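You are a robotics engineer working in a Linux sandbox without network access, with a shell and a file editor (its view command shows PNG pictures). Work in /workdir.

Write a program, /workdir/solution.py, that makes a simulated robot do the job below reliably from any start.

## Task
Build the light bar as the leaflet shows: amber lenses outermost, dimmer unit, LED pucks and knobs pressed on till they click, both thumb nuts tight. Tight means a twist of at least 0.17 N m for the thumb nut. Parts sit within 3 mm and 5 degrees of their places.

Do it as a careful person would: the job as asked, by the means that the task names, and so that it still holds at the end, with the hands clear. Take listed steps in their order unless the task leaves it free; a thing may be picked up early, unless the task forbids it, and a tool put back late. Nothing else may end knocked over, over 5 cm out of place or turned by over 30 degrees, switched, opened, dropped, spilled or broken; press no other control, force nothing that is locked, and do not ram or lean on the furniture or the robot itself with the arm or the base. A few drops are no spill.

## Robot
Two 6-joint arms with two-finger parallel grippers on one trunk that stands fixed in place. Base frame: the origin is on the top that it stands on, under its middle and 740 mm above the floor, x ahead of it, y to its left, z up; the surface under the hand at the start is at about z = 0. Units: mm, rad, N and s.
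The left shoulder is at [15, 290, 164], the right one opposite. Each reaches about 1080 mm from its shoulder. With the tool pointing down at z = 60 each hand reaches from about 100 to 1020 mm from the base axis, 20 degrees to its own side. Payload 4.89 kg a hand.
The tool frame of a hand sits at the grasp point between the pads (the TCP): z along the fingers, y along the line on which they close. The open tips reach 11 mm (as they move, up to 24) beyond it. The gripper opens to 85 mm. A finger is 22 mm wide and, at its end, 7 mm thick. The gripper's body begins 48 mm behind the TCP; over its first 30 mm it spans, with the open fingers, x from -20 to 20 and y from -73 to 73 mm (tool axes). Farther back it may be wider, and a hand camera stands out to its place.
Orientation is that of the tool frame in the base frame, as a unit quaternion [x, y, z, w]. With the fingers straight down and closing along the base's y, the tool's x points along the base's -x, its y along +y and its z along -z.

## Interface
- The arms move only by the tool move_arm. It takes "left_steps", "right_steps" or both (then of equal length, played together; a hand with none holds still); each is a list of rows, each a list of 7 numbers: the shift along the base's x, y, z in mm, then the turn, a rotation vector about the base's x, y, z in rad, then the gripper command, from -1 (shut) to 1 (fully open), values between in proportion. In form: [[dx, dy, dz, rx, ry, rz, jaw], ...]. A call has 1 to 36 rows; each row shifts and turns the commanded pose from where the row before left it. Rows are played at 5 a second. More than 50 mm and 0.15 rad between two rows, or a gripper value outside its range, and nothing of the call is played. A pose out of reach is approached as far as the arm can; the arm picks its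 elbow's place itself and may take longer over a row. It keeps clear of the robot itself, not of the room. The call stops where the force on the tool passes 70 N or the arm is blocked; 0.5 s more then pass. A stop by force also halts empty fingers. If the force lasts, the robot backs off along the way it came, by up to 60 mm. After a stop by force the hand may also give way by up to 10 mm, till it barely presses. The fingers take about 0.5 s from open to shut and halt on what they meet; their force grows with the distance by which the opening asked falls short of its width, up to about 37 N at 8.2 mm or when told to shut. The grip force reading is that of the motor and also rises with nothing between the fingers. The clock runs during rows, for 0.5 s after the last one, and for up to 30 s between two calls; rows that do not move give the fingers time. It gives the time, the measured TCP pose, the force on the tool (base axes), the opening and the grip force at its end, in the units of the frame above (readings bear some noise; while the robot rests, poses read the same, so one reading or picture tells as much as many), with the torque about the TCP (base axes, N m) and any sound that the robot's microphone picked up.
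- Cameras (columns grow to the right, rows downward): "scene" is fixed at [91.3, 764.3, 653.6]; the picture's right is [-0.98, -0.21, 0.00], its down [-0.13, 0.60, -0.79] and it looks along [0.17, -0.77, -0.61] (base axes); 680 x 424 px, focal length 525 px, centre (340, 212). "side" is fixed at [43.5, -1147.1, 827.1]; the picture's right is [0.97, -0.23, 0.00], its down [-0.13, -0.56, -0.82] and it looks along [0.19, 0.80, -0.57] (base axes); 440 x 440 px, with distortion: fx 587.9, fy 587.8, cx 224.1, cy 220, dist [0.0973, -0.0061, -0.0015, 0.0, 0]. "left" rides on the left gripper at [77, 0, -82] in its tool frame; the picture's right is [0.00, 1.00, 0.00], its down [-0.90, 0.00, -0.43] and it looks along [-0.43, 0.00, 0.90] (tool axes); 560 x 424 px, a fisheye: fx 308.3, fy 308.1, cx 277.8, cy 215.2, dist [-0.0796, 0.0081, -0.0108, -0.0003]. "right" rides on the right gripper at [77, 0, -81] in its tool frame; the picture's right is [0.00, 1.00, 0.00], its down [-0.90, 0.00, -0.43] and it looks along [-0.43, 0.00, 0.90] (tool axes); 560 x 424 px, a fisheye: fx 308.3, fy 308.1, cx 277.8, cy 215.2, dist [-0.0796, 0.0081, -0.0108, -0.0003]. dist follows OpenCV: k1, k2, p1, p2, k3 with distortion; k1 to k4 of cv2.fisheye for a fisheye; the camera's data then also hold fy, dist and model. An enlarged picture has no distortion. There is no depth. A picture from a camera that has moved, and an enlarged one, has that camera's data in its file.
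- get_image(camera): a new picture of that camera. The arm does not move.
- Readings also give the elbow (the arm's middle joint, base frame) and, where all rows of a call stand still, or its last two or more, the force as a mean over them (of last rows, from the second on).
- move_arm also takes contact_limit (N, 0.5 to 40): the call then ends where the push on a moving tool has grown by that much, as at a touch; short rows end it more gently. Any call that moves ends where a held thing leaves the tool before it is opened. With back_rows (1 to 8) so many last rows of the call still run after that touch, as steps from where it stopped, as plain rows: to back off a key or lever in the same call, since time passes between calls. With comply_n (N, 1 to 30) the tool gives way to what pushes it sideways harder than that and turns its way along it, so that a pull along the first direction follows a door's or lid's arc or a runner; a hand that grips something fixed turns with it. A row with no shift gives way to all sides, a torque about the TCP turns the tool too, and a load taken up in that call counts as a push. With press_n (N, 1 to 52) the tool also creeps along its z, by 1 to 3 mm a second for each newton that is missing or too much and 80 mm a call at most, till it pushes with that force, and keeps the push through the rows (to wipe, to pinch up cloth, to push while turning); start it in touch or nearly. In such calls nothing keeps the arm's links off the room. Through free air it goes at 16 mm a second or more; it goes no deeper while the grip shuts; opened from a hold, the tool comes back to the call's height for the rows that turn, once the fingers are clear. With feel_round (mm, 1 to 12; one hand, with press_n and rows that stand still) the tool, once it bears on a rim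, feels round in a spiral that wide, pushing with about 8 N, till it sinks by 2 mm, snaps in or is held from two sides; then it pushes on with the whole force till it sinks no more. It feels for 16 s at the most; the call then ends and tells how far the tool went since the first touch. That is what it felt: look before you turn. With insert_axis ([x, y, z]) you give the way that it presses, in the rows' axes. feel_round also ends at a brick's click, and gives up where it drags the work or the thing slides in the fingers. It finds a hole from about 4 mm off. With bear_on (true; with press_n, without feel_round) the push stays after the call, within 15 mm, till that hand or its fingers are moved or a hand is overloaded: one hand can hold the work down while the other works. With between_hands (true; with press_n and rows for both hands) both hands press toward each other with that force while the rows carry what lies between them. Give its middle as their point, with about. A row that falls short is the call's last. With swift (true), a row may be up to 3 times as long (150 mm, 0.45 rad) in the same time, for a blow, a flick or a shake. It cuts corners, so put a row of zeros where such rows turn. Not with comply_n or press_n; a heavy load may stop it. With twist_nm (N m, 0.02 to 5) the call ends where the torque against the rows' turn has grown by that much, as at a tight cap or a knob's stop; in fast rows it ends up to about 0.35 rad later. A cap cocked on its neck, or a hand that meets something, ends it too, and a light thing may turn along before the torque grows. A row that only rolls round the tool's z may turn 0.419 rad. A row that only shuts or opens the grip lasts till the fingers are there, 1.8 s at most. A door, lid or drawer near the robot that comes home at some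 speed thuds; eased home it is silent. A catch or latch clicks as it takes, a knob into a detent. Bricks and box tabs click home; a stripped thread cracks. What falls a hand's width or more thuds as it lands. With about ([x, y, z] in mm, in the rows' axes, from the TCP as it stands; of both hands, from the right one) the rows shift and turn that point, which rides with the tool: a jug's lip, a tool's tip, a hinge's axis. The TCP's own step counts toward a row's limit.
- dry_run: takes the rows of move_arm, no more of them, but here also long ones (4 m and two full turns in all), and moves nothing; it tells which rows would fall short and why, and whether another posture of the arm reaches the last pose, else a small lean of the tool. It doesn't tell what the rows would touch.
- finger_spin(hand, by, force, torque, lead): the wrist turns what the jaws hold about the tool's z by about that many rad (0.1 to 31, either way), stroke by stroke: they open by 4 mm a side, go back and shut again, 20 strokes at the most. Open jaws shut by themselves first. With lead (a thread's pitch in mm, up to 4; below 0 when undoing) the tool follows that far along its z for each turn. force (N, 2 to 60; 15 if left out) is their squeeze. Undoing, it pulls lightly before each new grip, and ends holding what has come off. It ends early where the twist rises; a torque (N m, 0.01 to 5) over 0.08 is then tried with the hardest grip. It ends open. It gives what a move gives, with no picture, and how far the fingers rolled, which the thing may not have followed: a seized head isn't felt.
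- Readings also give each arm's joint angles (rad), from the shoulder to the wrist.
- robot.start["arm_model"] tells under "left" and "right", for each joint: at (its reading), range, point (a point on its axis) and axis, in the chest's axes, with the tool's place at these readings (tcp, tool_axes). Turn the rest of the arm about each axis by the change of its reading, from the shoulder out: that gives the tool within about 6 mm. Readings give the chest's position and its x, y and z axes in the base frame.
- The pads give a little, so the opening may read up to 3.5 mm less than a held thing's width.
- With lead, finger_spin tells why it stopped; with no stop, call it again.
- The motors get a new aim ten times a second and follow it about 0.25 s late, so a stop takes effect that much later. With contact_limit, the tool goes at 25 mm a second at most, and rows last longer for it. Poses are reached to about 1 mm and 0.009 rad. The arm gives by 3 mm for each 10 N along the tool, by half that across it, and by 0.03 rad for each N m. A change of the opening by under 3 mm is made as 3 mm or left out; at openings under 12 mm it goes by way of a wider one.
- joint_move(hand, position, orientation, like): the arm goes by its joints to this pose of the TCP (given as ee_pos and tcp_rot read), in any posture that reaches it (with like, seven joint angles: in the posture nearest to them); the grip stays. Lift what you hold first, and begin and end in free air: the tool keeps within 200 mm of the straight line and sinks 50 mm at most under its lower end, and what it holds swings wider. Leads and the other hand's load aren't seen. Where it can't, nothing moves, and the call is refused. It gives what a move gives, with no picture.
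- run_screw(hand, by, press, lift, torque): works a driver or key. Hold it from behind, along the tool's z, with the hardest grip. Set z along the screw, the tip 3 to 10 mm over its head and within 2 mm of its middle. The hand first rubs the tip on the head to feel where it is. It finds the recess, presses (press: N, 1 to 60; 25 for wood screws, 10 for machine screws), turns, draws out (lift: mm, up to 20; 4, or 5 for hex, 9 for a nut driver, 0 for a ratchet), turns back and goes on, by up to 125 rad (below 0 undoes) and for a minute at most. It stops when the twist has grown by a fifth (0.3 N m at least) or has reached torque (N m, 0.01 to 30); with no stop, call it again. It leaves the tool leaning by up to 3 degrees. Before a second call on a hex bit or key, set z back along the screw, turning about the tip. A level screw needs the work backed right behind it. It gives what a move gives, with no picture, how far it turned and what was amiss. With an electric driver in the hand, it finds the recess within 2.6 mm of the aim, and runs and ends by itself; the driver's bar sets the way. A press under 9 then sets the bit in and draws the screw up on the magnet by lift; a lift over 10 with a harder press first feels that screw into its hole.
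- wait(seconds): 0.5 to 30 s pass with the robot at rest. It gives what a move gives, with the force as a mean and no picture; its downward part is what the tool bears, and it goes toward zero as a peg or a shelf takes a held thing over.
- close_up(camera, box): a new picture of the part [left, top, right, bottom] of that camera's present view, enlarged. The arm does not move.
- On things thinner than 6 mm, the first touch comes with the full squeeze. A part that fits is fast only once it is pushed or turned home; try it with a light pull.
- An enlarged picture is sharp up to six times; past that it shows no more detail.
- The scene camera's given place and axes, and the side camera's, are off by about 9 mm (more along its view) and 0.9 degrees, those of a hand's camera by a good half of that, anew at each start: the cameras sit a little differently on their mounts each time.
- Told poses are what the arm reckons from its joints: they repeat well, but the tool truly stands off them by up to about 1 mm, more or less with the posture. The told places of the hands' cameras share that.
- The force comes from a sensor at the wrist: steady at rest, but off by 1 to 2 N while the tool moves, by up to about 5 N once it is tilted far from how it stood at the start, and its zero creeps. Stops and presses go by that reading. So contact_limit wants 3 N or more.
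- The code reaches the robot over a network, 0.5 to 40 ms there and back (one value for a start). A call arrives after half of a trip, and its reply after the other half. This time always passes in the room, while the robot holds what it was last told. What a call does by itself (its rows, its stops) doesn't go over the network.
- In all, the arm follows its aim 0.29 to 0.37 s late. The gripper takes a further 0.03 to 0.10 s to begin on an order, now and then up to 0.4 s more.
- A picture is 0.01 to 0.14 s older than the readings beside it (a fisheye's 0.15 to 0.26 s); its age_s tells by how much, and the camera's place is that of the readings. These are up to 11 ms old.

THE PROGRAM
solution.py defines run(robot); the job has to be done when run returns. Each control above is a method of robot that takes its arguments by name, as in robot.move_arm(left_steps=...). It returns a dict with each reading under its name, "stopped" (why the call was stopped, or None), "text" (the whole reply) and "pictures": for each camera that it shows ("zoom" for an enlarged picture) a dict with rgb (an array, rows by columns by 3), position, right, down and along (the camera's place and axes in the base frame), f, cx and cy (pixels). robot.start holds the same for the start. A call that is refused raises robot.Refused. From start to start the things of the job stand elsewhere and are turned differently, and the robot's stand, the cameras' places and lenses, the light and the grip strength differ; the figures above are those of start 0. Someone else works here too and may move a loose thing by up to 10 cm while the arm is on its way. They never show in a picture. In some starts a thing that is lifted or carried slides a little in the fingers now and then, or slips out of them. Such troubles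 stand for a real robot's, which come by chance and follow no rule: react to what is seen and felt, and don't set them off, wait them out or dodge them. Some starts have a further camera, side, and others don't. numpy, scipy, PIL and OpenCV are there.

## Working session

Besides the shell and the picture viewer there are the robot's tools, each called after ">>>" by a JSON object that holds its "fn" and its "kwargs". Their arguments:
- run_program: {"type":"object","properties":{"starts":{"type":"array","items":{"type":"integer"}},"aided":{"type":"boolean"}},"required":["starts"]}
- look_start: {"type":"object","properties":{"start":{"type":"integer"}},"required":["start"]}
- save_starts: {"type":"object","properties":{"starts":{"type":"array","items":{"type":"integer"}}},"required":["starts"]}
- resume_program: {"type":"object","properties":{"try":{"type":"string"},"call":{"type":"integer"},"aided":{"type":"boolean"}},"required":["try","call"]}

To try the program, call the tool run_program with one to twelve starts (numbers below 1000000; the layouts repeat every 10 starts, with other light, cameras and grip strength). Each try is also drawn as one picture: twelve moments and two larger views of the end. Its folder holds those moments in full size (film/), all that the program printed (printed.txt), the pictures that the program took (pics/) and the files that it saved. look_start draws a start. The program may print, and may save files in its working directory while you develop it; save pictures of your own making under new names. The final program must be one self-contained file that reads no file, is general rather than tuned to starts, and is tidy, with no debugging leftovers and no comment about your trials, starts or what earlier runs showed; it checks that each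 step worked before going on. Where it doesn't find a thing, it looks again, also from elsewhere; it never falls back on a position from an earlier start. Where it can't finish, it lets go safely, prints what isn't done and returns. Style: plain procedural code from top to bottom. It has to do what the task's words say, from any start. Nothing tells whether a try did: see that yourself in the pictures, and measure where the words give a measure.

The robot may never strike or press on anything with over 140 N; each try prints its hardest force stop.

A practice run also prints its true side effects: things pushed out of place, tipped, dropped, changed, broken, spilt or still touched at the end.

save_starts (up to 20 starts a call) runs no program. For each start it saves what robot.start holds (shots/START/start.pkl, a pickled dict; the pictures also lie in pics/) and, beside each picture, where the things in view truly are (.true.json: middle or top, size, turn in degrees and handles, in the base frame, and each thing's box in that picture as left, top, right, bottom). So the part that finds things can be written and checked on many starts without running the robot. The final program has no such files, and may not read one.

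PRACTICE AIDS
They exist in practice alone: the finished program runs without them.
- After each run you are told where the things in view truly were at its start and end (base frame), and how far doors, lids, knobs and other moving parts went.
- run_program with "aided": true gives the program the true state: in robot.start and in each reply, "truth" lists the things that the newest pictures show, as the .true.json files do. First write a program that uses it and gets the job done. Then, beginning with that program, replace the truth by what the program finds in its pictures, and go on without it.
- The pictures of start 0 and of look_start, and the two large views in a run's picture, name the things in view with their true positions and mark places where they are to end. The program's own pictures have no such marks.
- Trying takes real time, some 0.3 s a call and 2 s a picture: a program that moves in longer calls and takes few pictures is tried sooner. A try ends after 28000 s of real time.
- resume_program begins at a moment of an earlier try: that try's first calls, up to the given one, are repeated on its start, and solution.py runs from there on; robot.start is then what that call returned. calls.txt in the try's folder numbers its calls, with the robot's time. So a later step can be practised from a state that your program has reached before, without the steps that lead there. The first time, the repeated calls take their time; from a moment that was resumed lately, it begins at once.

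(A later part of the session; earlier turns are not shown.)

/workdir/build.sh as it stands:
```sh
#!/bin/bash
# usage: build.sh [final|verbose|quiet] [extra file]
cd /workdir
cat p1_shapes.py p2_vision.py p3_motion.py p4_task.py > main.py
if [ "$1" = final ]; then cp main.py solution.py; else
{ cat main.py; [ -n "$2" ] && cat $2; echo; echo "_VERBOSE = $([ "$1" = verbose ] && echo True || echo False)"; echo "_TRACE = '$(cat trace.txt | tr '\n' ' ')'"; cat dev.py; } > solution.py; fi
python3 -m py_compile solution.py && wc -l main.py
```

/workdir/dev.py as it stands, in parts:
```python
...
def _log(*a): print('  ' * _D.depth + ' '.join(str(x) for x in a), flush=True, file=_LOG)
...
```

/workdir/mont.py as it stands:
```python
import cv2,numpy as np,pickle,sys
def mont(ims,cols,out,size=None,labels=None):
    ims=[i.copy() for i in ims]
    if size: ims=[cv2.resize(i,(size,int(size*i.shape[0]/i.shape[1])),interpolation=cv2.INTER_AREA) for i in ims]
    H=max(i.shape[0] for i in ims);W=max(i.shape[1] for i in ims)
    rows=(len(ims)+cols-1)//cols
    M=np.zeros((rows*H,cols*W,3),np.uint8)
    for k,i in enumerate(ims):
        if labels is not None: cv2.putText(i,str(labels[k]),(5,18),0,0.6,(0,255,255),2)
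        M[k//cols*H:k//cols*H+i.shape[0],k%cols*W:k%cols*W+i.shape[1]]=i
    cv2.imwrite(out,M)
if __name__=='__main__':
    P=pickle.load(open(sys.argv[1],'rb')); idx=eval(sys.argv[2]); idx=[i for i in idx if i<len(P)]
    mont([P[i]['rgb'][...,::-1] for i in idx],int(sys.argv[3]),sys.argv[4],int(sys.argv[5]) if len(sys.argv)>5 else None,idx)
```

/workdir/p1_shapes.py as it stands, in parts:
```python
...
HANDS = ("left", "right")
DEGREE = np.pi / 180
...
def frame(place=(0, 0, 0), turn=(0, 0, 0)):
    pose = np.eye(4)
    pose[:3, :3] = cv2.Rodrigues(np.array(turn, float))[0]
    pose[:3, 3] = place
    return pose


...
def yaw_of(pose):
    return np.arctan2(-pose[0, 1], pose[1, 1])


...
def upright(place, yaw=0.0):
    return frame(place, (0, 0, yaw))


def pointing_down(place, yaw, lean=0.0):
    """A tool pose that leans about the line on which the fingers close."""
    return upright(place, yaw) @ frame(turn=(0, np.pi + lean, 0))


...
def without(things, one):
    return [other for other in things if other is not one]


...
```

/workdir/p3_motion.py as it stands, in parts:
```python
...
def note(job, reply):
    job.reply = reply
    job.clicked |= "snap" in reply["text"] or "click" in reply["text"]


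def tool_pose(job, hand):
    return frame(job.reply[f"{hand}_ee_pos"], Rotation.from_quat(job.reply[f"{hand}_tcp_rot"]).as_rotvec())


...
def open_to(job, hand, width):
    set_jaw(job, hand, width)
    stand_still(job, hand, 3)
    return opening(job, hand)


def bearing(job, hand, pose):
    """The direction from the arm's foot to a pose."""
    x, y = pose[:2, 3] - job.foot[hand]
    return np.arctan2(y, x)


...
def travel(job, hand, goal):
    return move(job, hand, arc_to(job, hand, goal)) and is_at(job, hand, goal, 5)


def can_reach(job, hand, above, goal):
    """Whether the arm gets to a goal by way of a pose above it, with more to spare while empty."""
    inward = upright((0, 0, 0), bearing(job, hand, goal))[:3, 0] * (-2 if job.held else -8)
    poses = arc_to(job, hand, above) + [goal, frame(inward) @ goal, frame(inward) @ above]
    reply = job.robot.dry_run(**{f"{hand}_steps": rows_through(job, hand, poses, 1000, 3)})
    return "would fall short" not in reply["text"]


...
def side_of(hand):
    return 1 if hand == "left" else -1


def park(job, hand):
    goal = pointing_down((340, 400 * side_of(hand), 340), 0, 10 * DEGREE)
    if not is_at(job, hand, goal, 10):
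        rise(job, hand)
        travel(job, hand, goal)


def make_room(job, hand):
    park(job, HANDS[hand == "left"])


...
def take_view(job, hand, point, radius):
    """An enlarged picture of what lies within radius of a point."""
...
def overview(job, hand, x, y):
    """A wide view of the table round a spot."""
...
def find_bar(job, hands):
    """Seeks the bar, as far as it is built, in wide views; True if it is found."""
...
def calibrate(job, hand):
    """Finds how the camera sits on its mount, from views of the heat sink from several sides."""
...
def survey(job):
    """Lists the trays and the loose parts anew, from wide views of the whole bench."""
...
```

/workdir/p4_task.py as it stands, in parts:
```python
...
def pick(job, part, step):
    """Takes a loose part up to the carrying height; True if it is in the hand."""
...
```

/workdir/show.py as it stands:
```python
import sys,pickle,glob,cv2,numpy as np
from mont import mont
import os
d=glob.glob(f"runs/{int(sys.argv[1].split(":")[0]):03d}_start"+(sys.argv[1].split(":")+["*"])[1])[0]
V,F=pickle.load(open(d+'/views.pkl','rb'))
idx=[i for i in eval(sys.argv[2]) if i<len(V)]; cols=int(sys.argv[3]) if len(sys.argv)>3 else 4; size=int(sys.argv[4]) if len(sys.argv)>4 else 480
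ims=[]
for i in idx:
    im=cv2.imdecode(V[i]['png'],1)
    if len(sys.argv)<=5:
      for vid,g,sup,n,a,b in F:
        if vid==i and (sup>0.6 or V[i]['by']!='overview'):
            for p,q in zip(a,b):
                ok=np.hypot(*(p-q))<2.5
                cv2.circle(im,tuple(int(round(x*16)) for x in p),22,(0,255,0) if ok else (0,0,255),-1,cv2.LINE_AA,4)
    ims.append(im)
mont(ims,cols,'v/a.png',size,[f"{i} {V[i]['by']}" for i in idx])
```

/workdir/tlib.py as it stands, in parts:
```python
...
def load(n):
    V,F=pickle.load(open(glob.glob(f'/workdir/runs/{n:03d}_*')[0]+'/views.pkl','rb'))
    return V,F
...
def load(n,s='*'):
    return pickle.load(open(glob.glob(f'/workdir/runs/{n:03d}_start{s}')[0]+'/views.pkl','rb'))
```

View /workdir/v/a.png

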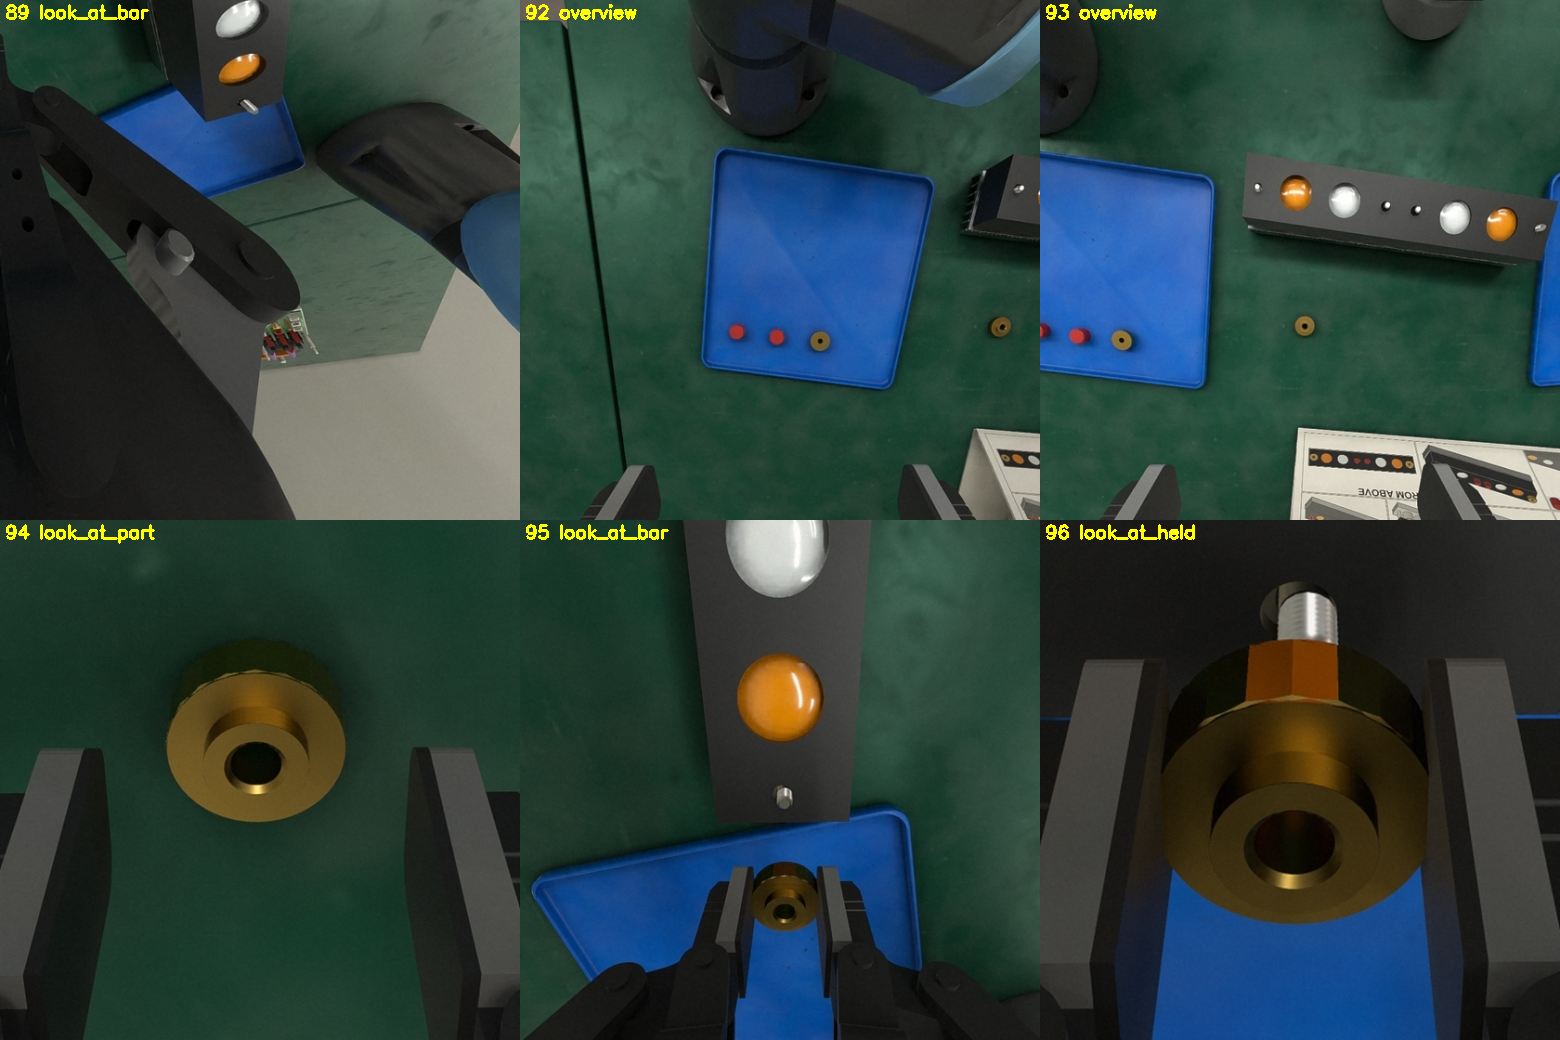

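```bash
cd /workdir && awk '/> install  LED puck@-56/{f=1} f' runs/016_start15/log.txt | cut -c1-300 | head -32 | tail -22; echo; awk '/> install  LED puck@104/{f=1} f' runs/016_start8/log.txt | grep -n "heard\|left the tool\|press_home\|< survey" | cut -c1-260 | head -20; python3 show.py 16:15 "[28,29,30]" 3 520 raw; cp v/a.png v/b.png; python3 show.py 16:8 "[44,45,46]" 3 520 raw; python3 -c "
import cv2,numpy as np
cv2.imwrite('v/a.png',np.vstack([cv2.imread('v/b.png'),cv2.imread('v/a.png')]))"
```

```text
    < look_at_part True 
    #188 t257.1 move l 8 {'contact_limit': 4} [246.3, 303.7, 32.8] F [-0.2, 0.5, 0.0] T [-0.07, -0.03, 0.03] w 38.1 
    err done [-0.16  0.17  0.14] [-2.31  0.17 -2.68] F [-0.2, 0.5, 0.0]
    #189 t258.6 move l 3  [246.3, 303.7, 32.8] F [-0.2, 0.4, 0.1] T [-0.06, -0.05, 0.01] w 25.5 
    #190 t260.6 move l 7  [246.3, 303.7, 123.3] F [-0.2, 0.1, -0.8] T [-0.01, -0.04, -0.01] w 25.5 
  < pick True 
  > lower_onto_seat  LED puck@-56.0 #190 real211
    > hover_by_seat  LED puck@-56.0 #190 real211
      > plan_placing  left LED puck [-2.43, 0.04, 27.93, -135.4, 172.59] [272.41, -37.46, 24.15, 90.26, 0.0] #190 real211
      < plan_placing -0.52 
      #192 t262.9 move l 16  [307.6, 111.0, 123.8] F [0.1, 0.6, 0.0] T [-0.11, 0.01, 0.01] w 0.0 stopped in row 9 (left hand): the held thing left the tool; the commanded pose is now the measured one
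    < hover_by_seat None 
  < lower_onto_seat False 
  > inspect  left LED puck@-56.0 #192 real212
    > look_at_bar  left [272.41, -37.46, 31.15] #192 real212
      fit v28 heat sink 9 sup 0.67/248 [ 0.07 -0.29  0.48] [-0.19  0.01  0.01] res 0.13
    < look_at_bar v28 [272.21, 18.25, 0.48, 90.28, 0.0]
    fit v28 LED puck None
  < inspect (None,False) 
  > survey  #194 real213
    #195 t268.1 move l 17  [369.4, 399.1, 350.4] F [0.4, 0.0, -0.1] T [0.02, 0.04, -0.01] w 85.2 
    #198 t272.3 move l 12  [370.0, 130.1, 350.4] F [0.6, 1.4, -0.2] T [-0.2, 0.09, 0.02] w 85.2 

47:  > press_home  left LED puck@104.0 #125 real179
49:  < press_home False 
95:  > press_home  left LED puck@104.0 #151 real197
97:  < press_home False 
141:  > press_home  left LED puck@104.0 #176 real213
143:  < press_home False 
187:  > press_home  left LED puck@104.0 #201 real229
189:  < press_home False 
235:  > press_home  left LED puck@104.0 #227 real246
237:  < press_home False 
283:  > press_home  left LED puck@104.0 #253 real261
285:  < press_home False 
301:    #264 t384.3 move l 6  [137.0, 22.6, 123.6] F [-1.5, 0.8, 0.5] T [-0.11, -0.21, 0.0] w 0.0 stopped in row 6 (left hand): the held thing left the tool; the commanded pose is now the measured one
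309:  < survey None ([('cover', [392.8, -31.8, 0.0]), ('refle', [372.0, 206.1, 4.4]), ('refle', [384.1, 277.7, 4.4]), ('refle', [329.2, 360.5, 4.4]), ('refle', [400.9, 347.6, 4.4]), ('LED p', [293.1, 217.3, 4.4]), ('LED p', [227.9, 233.0, 4.4]), ('LED p', [309
```

View /workdir/v/a.png

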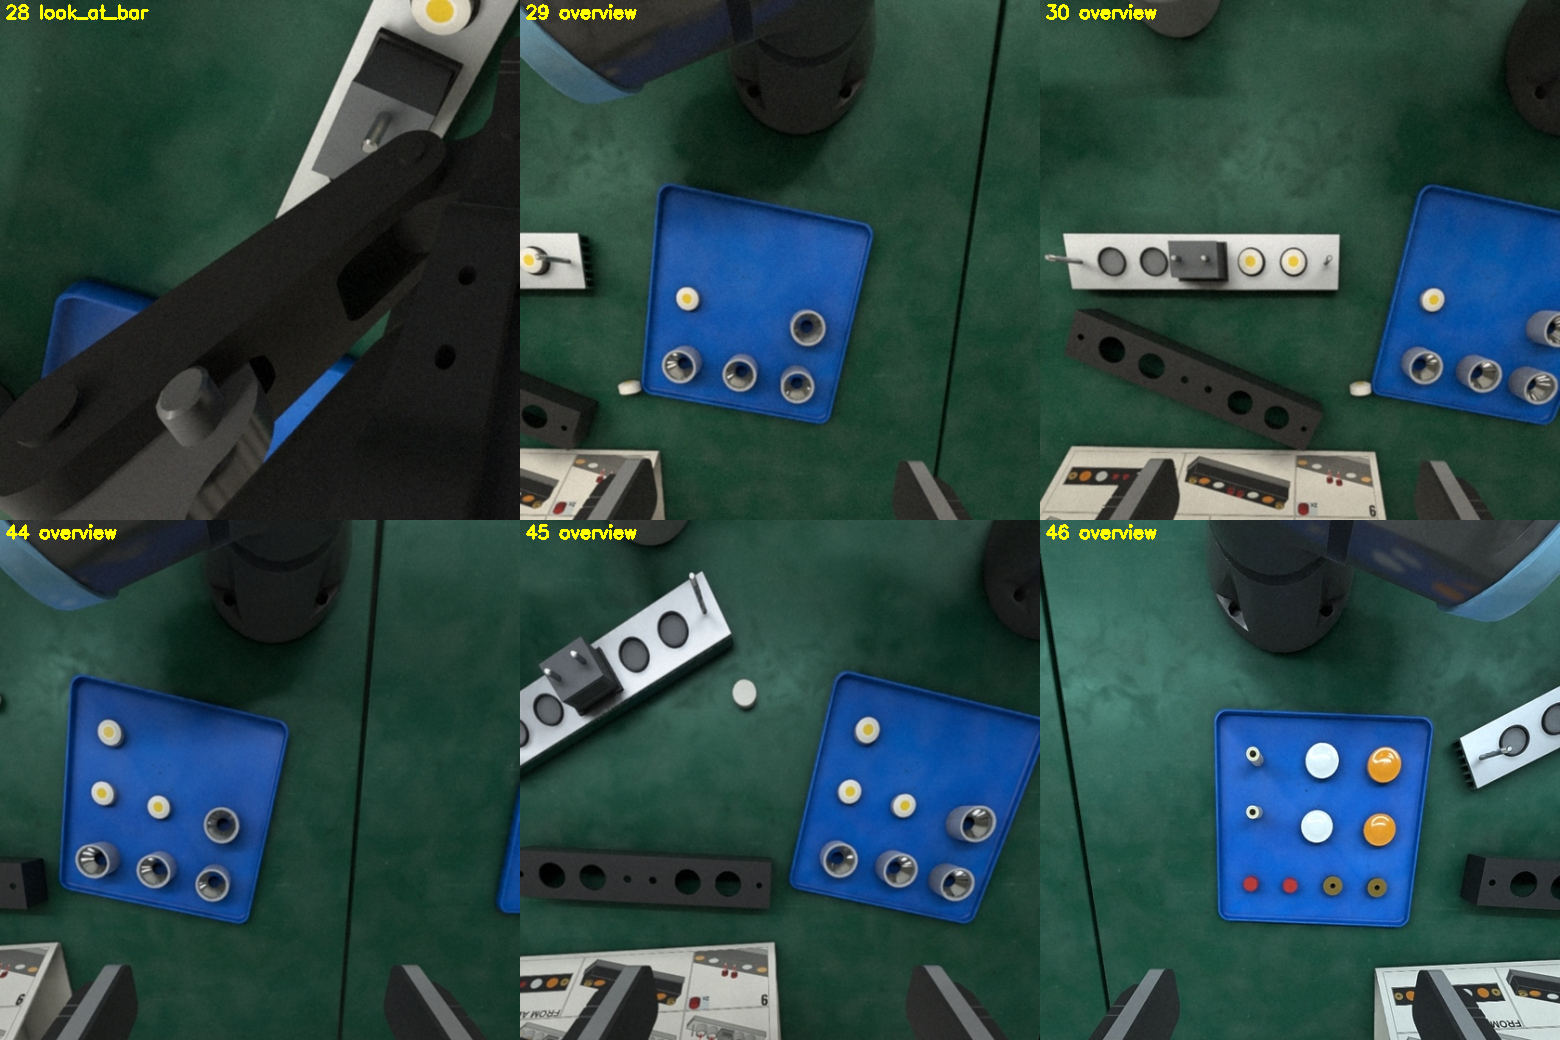

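```bash
cd /workdir && python3 - <<'E'
import pickle,numpy as np,json,glob
np.set_printoptions(precision=2,suppress=True,linewidth=200)
s=pickle.load(open('shots/0/start.pkl','rb'))
for h in ('left','right'):
    m=s['arm_model'][h]
    print(h,{k:(np.array(v) if k!='x' else 0) for k,v in m.items()})
t=json.load(open(glob.glob('shots/0/pics/*scene.true.json')[0]))
print(json.dumps(t)[:900])
import cv2
from mont import mont
ims=[cv2.imread(glob.glob(f'shots/{i}/pics/*scene.png')[0]) for i in range(10)]
cv2.imwrite('v/a.png',np.vstack([np.hstack([cv2.resize(x,(480,300)) for x in (ims+[ims[0]*0]*2)[r*4:r*4+4]]) for r in range(3)]))
E
```

```text
left {'at': array([0.33, 0.18, 0.  , 1.51, 1.69, 1.57, 0.33]), 'range': array([[-2.97,  2.97],
       [-1.66,  1.95],
       [ 0.  ,  0.  ],
       [ 0.03,  2.86],
       [-1.15,  4.76],
       [-2.97,  2.97],
       [-3.05,  3.05]]), 'point': array([[ 60. , 420. ,   0. ],
       [ 14.7, 289.7,   0. ],
       [ 14.7, 289.7,   0. ],
       [130.3, 388.2, 418. ],
       [497.9, 260.3, 371.9],
       [456.2, 140.3, 371.9],
       [550.7, 107.4, 272. ]]), 'axis': array([[ 0.  ,  0.  , -1.  ],
       [ 0.33,  0.94,  0.  ],
       [ 0.  ,  0.  ,  0.  ],
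       [ 0.33,  0.94,  0.  ],
       [-0.33, -0.94,  0.  ],
       [ 0.94, -0.33,  0.  ],
       [ 0.  ,  0.  ,  1.  ]]), 'slides': array([False, False, False, False, False, False, False]), 'tcp': array([550.7, 107.3, 129.9]), 'tool_axes': array([[-1., -0.,  0.],
       [-0.,  1., -0.],
       [ 0., -0., -1.]])}
right {'at': array([-0.28, -0.18,  0.  ,  1.75,  1.57,  1.57, -0.28]), 'range': array([[-2.97,  2.97],
       [-1.66,  1.95],
       [ 0.  ,  0.  ],
       [ 0.03,  2.86],
       [-1.15,  4.76],
       [-2.97,  2.97],
       [-3.05,  3.05]]), 'point': array([[  60. , -420. ,    0. ],
       [  97.5, -287.2,    0. ],
       [  97.5, -287.2,    0. ],
       [ -10.8, -392.7,  418.3],
       [ 366.4, -499.3,  417.6],
       [ 401. , -377.1,  417.6],
       [ 497.1, -404.5,  317.5]]), 'axis': array([[ 0.  ,  0.  ,  1.  ],
       [ 0.27,  0.96,  0.  ],
       [ 0.  ,  0.  ,  0.  ],
       [ 0.27,  0.96,  0.  ],
       [-0.27, -0.96,  0.  ],
       [-0.96,  0.27,  0.  ],
       [-0.  , -0.  , -1.  ]]), 'slides': array([False, False, False, False, False, False, False]), 'tcp': array([ 497. , -404.8,  175.5]), 'tool_axes': array([[-1., -0.,  0.],
       [-0.,  1., -0.],
       [-0., -0., -1.]])}
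{"time_s": 0.0, "things": [{"name": "heat sink", "centre": [225.0, -32.0, 40.0], "size": [312.0, 60.0, 79.0], "yaw": -97.0, "tilt": 0, "foot_top_z": [0.0, 79.0], "box": [311, 152, 394, 284]}, {"name": "reflector cup", "centre": [286.0, 355.0, 21.0], "size": [40.0, 40.0, 34.0], "yaw": -85.0, "tilt": 0, "foot_top_z": [4.0, 39.0], "box": [240, 364, 273, 405]}, {"name": "amber lens", "centre": [225.0, -285.0, 13.0], "size": [38.0, 38.0, 18.0], "yaw": -97.0, "tilt": 0, "foot_top_z": [4.0, 22.0], "box": [370, 145, 387, 158]}, {"name": "reflector cup", "centre": [358.0, 363.0, 21.0], "size": [40.0, 40.0, 34.0], "yaw": -85.0, "tilt": 0, "foot_top_z": [4.0, 39.0], "box": [187, 359, 221, 400]}, {"name": "opal lens", "centre": [287.0, -368.0, 13.0], "size": [38.0, 38.0, 18.0], "yaw": -97.0, "tilt": 0, "foot_top_z": [4.0, 22.0], "box": [351, 125, 367, 137]}, {"name": "reflector cup", "centre": [362.
```

View /workdir/v/a.png

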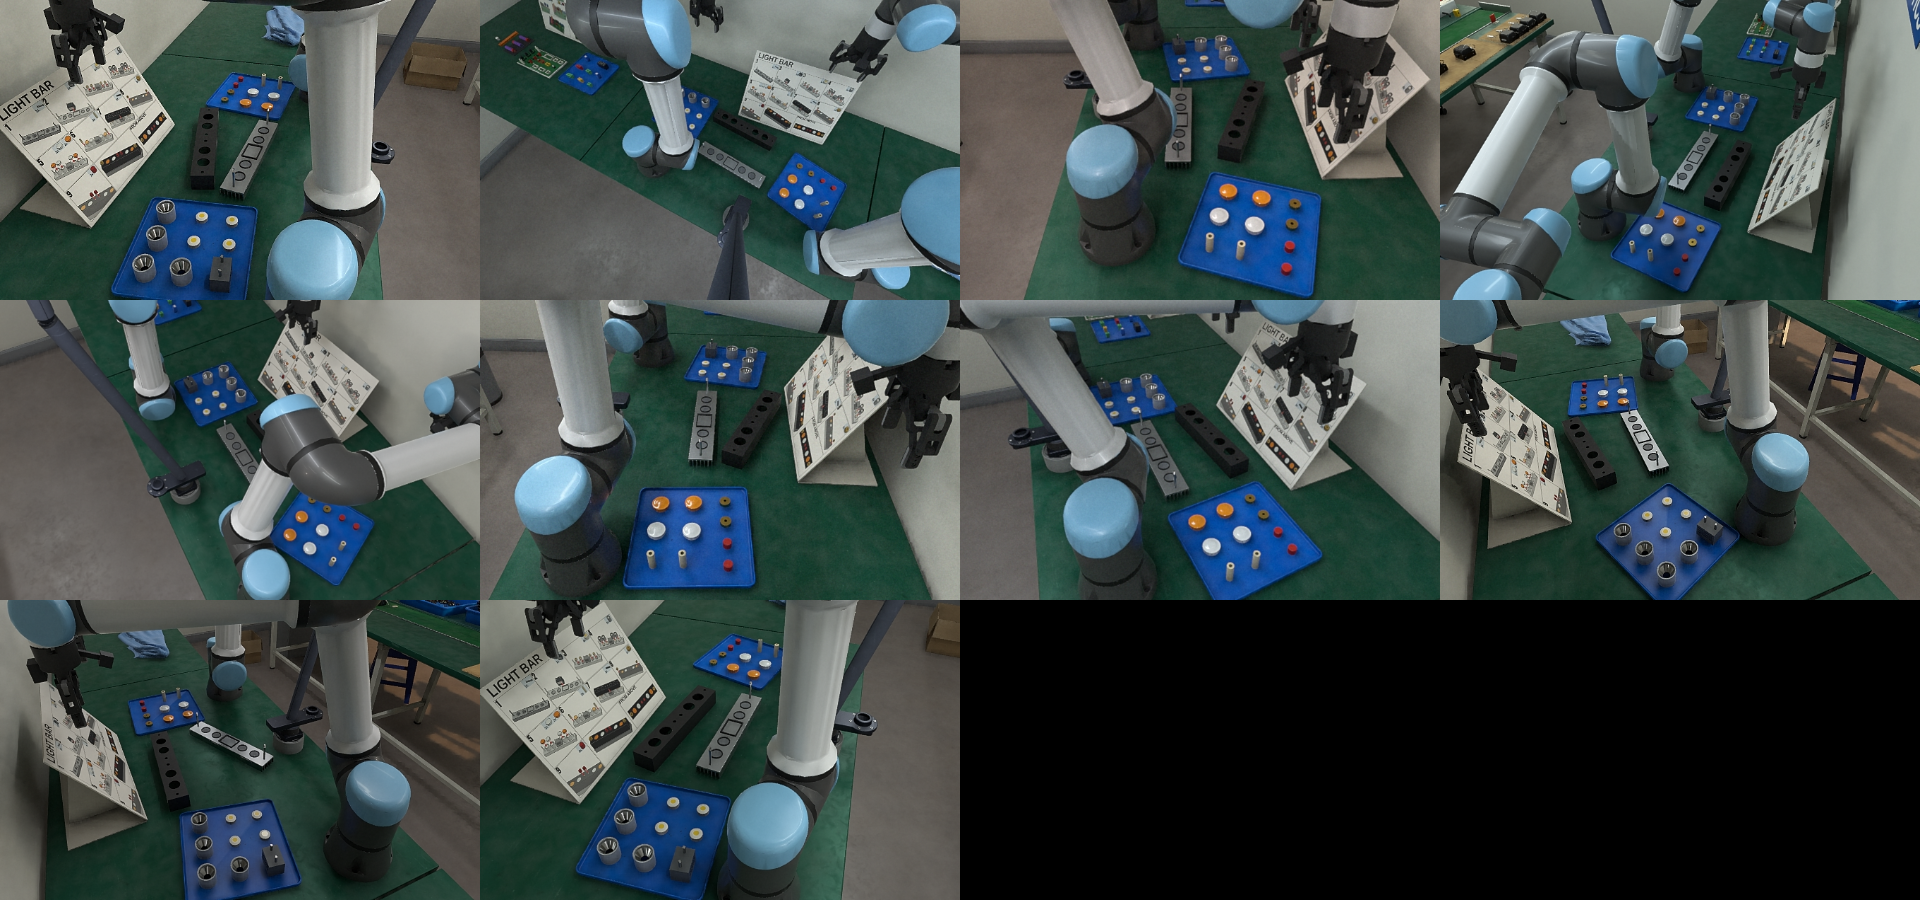

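```bash
cd /workdir && cat > x2.py <<'E'

def build(job):
    import random, json
    rng = random.Random(int(abs(job.reply["left_ee_pos"][0] * 10)))
    for hand in HANDS:
        park(job, hand)
    find_bar(job, HANDS)
    for hand in HANDS:
        calibrate(job, hand)
    survey(job)
    order = [s for s in job.steps if s.kind != "cover"]
    todo = list(job.loose)
    for k, step in enumerate(order):
        part = next((p for p in todo if p.kind == step.kind), None)
        if part is None: continue
        todo = without(todo, part)
        step.on = "heat sink"
        if not pick(job, part, step): continue
        hand = job.held.hand
        t = tool_pose(job, hand)
        goal = pointing_down((rng.uniform(250, 400), side_of(hand) * rng.uniform(60, 520), 135), yaw_of(t), rng.choice([0, 35, 50, 55]) * DEGREE)
        if can_reach(job, hand, goal, goal): travel(job, hand, goal)
        open_to(job, hand, 60); job.held = None
    note(job, job.robot.wait(seconds=5))
    truth = {}
    for hand in HANDS:
        for y in (400, 130):
            overview(job, hand, 300, y * side_of(hand))
            r = job.robot.get_image(camera=hand)
            tr = r["truth"]; tr = tr["things"] if isinstance(tr, dict) and "things" in tr else tr
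            for t in tr: truth[(t["name"], tuple(round(c / 3) for c in t["centre"]))] = t
    json.dump(list(truth.values()), open("truth.json", "w"))
    for t in truth.values():
        c = np.array(t["centre"], float)
        if t["size"][0] > 70 or not (100 < c[0] < 470 and abs(c[1]) < 650): continue
        hand = HANDS[int(c[1] < 0)]
        make_room(job, hand)
        b = bearing(job, hand, frame(c))
        for out in (0, 50, 100):
            goal = pointing_down(c + upright((0, 0, 0), b)[:3, 0] * out + (0, 0, 130 - c[2]), b - 1.2 * side_of(hand))
            if can_reach(job, hand, goal, goal):
                travel(job, hand, goal); v = take_view(job, hand, c, 45); _log("TRUTH", v.id, json.dumps(t)); break
E
./build.sh verbose x2.py
```

```text
1082 main.py
```

>>> {"fn": "run_program", "kwargs": {"starts": [20,23,27], "aided": true}}

```text
start 20: the program ran to its end; ended at 521 s after 479 calls; force stops 0; side effects: none; picture: runs/017_start20/film.png
truly, at the start (base frame, mm): heat sink middle [225.0, -32.0, 40.0], turned -97.0 degrees; reflector cup middle [286.0, 355.0, 21.0], turned -85.0 degrees; amber lens middle [225.0, -285.0, 13.0], turned -97.0 degrees; reflector cup middle [358.0, 363.0, 21.0], turned -85.0 degrees; opal lens middle [287.0, -368.0, 13.0], turned -97.0 degrees; reflector cup middle [362.0, 291.0, 21.0], turned -85.0 degrees; opal lens middle [214.0, -357.0, 13.0], turned -97.0 degrees; reflector cup middle [371.0, 218.0, 21.0], turned -85.0 degrees; amber lens middle [298.0, -293.0, 13.0], turned -97.0 degrees; light bar cover middle [354.0, -39.0, 23.0], turned -77.0 degrees; spacer sleeve middle [205.0, -432.0, 25.0], turned -97.0 degrees; spacer sleeve middle [264.0, -440.0, 25.0], turned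 -97.0 degrees; dimmer unit middle [211.0, 345.0, 32.0], turned -82.0 degrees; led puck middle [215.0, 267.0, 10.0], turned -85.0 degrees; led puck middle [224.0, 204.0, 10.0], turned -85.0 degrees; led puck middle [292.0, 207.0, 10.0], turned -85.0 degrees
truly, at the end (base frame, mm): heat sink middle [225.0, -32.0, 40.0], turned -97.0 degrees; reflector cup middle [284.0, 375.0, 21.0], turned -88.0 degrees; amber lens middle [348.0, -462.0, 13.0], turned 124.0 degrees; reflector cup middle [373.0, 213.0, 56.0], turned -83.0 degrees; opal lens middle [267.0, -112.0, 9.0], turned -92.0 degrees; reflector cup middle [331.0, 366.0, 24.0], turned 69.0 degrees; opal lens middle [373.0, -491.0, 18.0], turned 1.0 degrees; reflector cup middle [370.0, 218.0, 21.0], turned -86.0 degrees; amber lens middle [306.0, -447.0, 13.0], turned 16.0 degrees; light bar cover middle [354.0, -39.0, 23.0], turned -77.0 degrees; spacer sleeve middle [240.0, -521.0, 7.0], turned -78.0 degrees; spacer sleeve middle [428.0, -443.0, 7.0], turned 177.0 degrees; dimmer unit middle [310.0, 322.0, 32.0], turned -55.0 degrees; led puck middle [251.0, 433.0, 6.0], turned -91.0 degrees; led puck middle [305.0, 141.0, 6.0], turned 159.0 degrees; led puck middle [304.0, 483.0, 6.0], turned 158.0 degrees
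Not done: dimmer unit, LED puck, LED puck, LED puck, LED puck, reflector cup, reflector cup, reflector cup, reflector cup, amber lens, amber lens, opal lens, opal lens, spacer sleeve, spacer sleeve, cover, thumb nut, thumb nut, knob, knob
END calls 479 dry 216 views 50 real 252 bar 3

start 23: the program ran to its end; ended at 553 s after 581 calls; force stops 0; side effects: none; picture: runs/017_start23/film.png
truly, at the start (base frame, mm): heat sink middle [251.0, -71.0, 40.0], turned -96.0 degrees; reflector cup middle [266.0, 348.0, 21.0], turned -93.0 degrees; amber lens middle [219.0, -342.0, 13.0], turned -97.0 degrees; reflector cup middle [338.0, 347.0, 21.0], turned -93.0 degrees; opal lens middle [281.0, -424.0, 13.0], turned -97.0 degrees; reflector cup middle [332.0, 275.0, 21.0], turned -93.0 degrees; opal lens middle [208.0, -413.0, 13.0], turned -97.0 degrees; reflector cup middle [332.0, 202.0, 21.0], turned -93.0 degrees; amber lens middle [291.0, -349.0, 13.0], turned -97.0 degrees; light bar cover middle [387.0, -102.0, 23.0], turned -96.0 degrees; spacer sleeve middle [199.0, -489.0, 25.0], turned -97.0 degrees; spacer sleeve middle [258.0, -496.0, 25.0], turned -97.0 degrees; dimmer unit middle [190.0, 348.0, 32.0], turned -90.0 degrees; led puck middle [184.0, 270.0, 10.0], turned -93.0 degrees; led puck middle [185.0, 206.0, 10.0], turned -93.0 degrees; led puck middle [253.0, 201.0, 10.0], turned -93.0 degrees
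truly, at the end (base frame, mm): heat sink middle [251.0, -71.0, 40.0], turned -96.0 degrees; reflector cup middle [239.0, 117.0, 17.0], turned -96.0 degrees; amber lens middle [217.0, -468.0, 13.0], turned -86.0 degrees; reflector cup middle [325.0, 208.0, 58.0], turned -109.0 degrees; opal lens middle [273.0, -474.0, 13.0], turned -96.0 degrees; reflector cup middle [161.0, 328.0, 24.0], turned -173.0 degrees; opal lens middle [308.0, -457.0, 13.0], turned 28.0 degrees; reflector cup middle [331.0, 216.0, 21.0], turned -88.0 degrees; amber lens middle [327.0, -187.0, 9.0], turned -92.0 degrees; light bar cover middle [388.0, -103.0, 23.0], turned -96.0 degrees; spacer sleeve middle [229.0, -301.0, 25.0], turned -84.0 degrees; spacer sleeve middle [253.0, -519.0, 10.0], turned -8.0 degrees; dimmer unit middle [348.0, 166.0, 37.0], turned -88.0 degrees; led puck middle [297.0, 319.0, 10.0], turned -91.0 degrees; led puck middle [331.0, 217.0, 32.0], turned 133.0 degrees; led puck middle [283.0, 288.0, 10.0], turned -95.0 degrees
Not done: dimmer unit, LED puck, LED puck, LED puck, LED puck, reflector cup, reflector cup, reflector cup, reflector cup, amber lens, amber lens, opal lens, opal lens, spacer sleeve, spacer sleeve, cover, thumb nut, thumb nut, knob, knob
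END calls 581 dry 297 views 52 real 277 bar 3

start 27: the program ran to its end; ended at 531 s after 467 calls; force stops 0; side effects: none; picture: runs/017_start27/film.png
truly, at the start (base frame, mm): heat sink middle [255.0, 12.0, 40.0], turned -89.0 degrees; reflector cup middle [277.0, 445.0, 21.0], turned -66.0 degrees; amber lens middle [259.0, -229.0, 13.0], turned -101.0 degrees; reflector cup middle [342.0, 477.0, 21.0], turned -66.0 degrees; opal lens middle [315.0, -316.0, 13.0], turned -101.0 degrees; reflector cup middle [369.0, 410.0, 21.0], turned -66.0 degrees; opal lens middle [243.0, -300.0, 13.0], turned -101.0 degrees; reflector cup middle [402.0, 345.0, 21.0], turned -66.0 degrees; amber lens middle [331.0, -242.0, 13.0], turned -101.0 degrees; light bar cover middle [429.0, 10.0, 23.0], turned 100.0 degrees; spacer sleeve middle [227.0, -374.0, 25.0], turned -101.0 degrees; spacer sleeve middle [286.0, -386.0, 25.0], turned -101.0 degrees; dimmer unit middle [209.0, 411.0, 32.0], turned -63.0 degrees; led puck middle [239.0, 339.0, 10.0], turned -66.0 degrees; led puck middle [269.0, 282.0, 10.0], turned -66.0 degrees; led puck middle [332.0, 308.0, 10.0], turned -66.0 degrees
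truly, at the end (base frame, mm): heat sink middle [255.0, 12.0, 40.0], turned -89.0 degrees; reflector cup middle [359.0, 376.0, 23.0], turned 75.0 degrees; amber lens middle [242.0, -525.0, 9.0], turned 62.0 degrees; reflector cup middle [333.0, 418.0, 23.0], turned -152.0 degrees; opal lens middle [355.0, -83.0, 9.0], turned -97.0 degrees; reflector cup middle [382.0, 413.0, 21.0], turned -70.0 degrees; opal lens middle [376.0, -406.0, 13.0], turned -122.0 degrees; reflector cup middle [385.0, 466.0, 28.0], turned 165.0 degrees; amber lens middle [310.0, -161.0, 9.0], turned 32.0 degrees; light bar cover middle [429.0, 10.0, 23.0], turned 100.0 degrees; spacer sleeve middle [260.0, -197.0, 15.0], turned 2.0 degrees; spacer sleeve middle [524.0, -202.0, 7.0], turned -74.0 degrees; dimmer unit middle [251.0, 308.0, 32.0], turned -46.0 degrees; led puck middle [231.0, 348.0, 10.0], turned -70.0 degrees; led puck middle [274.0, 270.0, 10.0], turned -66.0 degrees; led puck middle [333.0, 285.0, 10.0], turned -62.0 degrees
Not done: dimmer unit, LED puck, LED puck, LED puck, LED puck, reflector cup, reflector cup, reflector cup, reflector cup, amber lens, amber lens, opal lens, opal lens, spacer sleeve, spacer sleeve, cover, thumb nut, thumb nut, knob, knob
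END calls 467 dry 196 views 49 real 256 bar 3
```

```bash
cd /workdir && python3 - <<'E'
import pickle,json,cv2,numpy as np
from mont import mont
ims=[];lab=[]
for s in (20,23,27):
    V,F=pickle.load(open(f'runs/017_start{s}/views.pkl','rb'))
    for l in open(f'runs/017_start{s}/log.txt'):
        if l.startswith('TRUTH'):
            _,i,j=l.split(' ',2); t=json.loads(j)
            if t['tilt']>8: ims.append(cv2.imdecode(V[int(i)]['png'],1)); lab.append(f"{s}:{i} {t['name'][:6]} t{t['tilt']}")
    T=json.load(open(f'runs/017_start{s}/truth.json'))
    print(s,[(t['name'][:5],t['tilt'],round(t['centre'][2])) for t in T])
mont(ims,6,'v/a.png',310,lab)
E
```

```text
20 [('heat ', 0, 40), ('refle', 0, 21), ('amber', 0, 13), ('refle', 0, 56), ('opal ', 0, 9), ('refle', 90, 24), ('opal ', 21, 18), ('refle', 0, 21), ('amber', 180, 13), ('light', 0, 23), ('space', 90, 7), ('space', 90, 7), ('dimme', 0, 32), ('led p', 0, 6), ('led p', 180, 6), ('led p', 180, 6)]
23 [('heat ', 0, 40), ('refle', 0, 17), ('amber', 180, 13), ('refle', 91, 58), ('opal ', 0, 13), ('refle', 90, 24), ('opal ', 180, 13), ('refle', 0, 21), ('amber', 177, 9), ('light', 0, 23), ('space', 0, 25), ('space', 90, 10), ('dimme', 14, 37), ('led p', 0, 10), ('led p', 26, 32), ('led p', 0, 10)]
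27 [('heat ', 0, 40), ('refle', 90, 23), ('amber', 180, 9), ('refle', 90, 23), ('opal ', 0, 9), ('refle', 0, 21), ('opal ', 0, 13), ('refle', 106, 28), ('amber', 180, 9), ('light', 0, 23), ('space', 102, 15), ('space', 90, 7), ('dimme', 0, 32), ('led p', 0, 10), ('led p', 0, 10), ('led p', 0, 10)]
```

View /workdir/v/a.png

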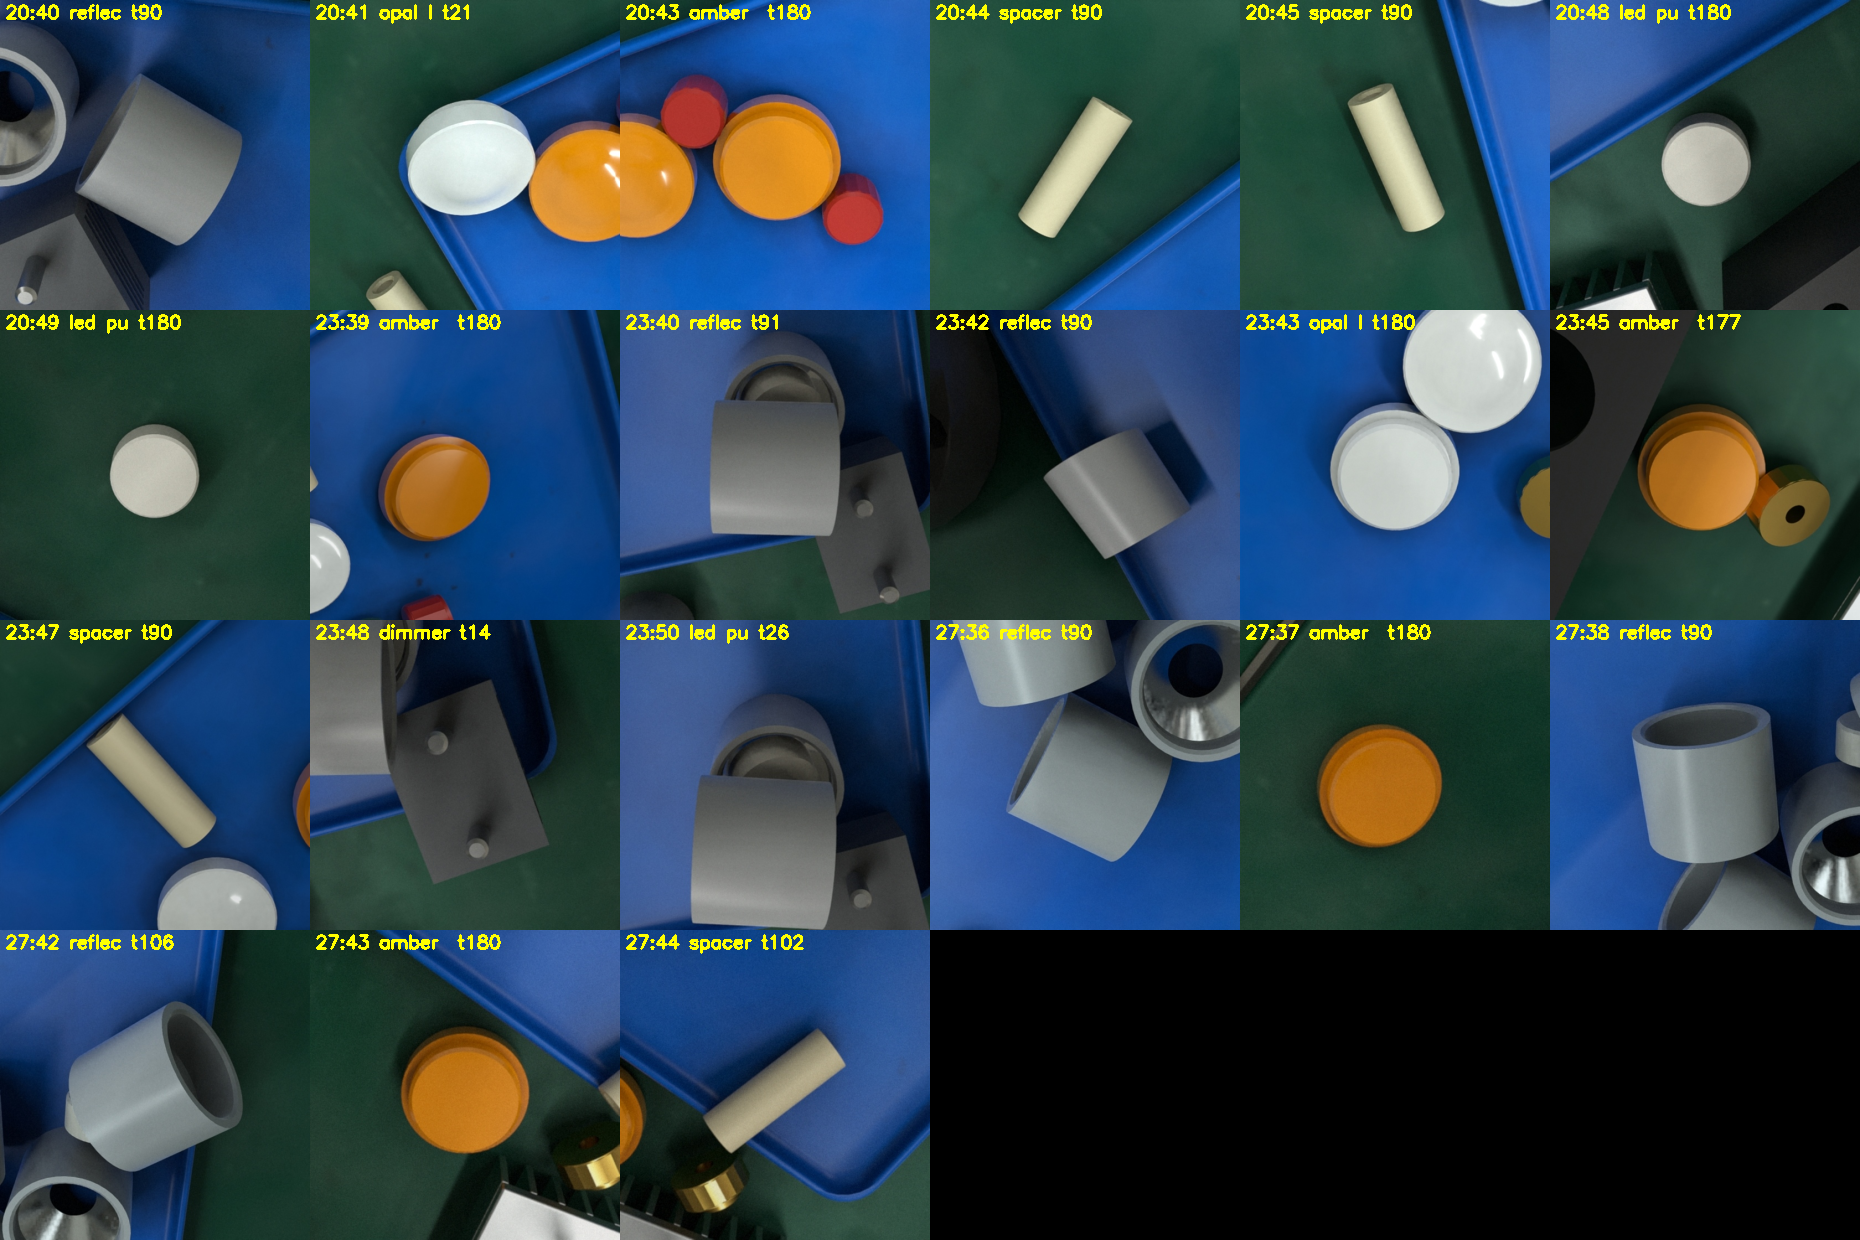

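```bash
cd /workdir && python3 - <<'E'
import pickle,json,cv2,numpy as np
from mont import mont
ims=[];lab=[]
for s in (20,23,27):
    V,F=pickle.load(open(f'runs/017_start{s}/views.pkl','rb'))
    o=[i for i,v in enumerate(V) if v['by']=='overview'][-4:]
    print(s,o, cv2.imdecode(V[o[0]]['png'],1).shape, V[o[0]]['f'])
    for i in o[2:]: ims.append(cv2.imdecode(V[i]['png'],1)); lab.append(f'{s}:{i}')
mont(ims[0::2]+ims[1::2],3,'v/a.png',600,lab[0::2]+lab[1::2])
E
```

```text
20 [32, 33, 34, 35] (560, 560, 3) 371.9
23 [34, 35, 36, 37] (560, 560, 3) 366.3
27 [32, 33, 34, 35] (560, 560, 3) 380.8
```

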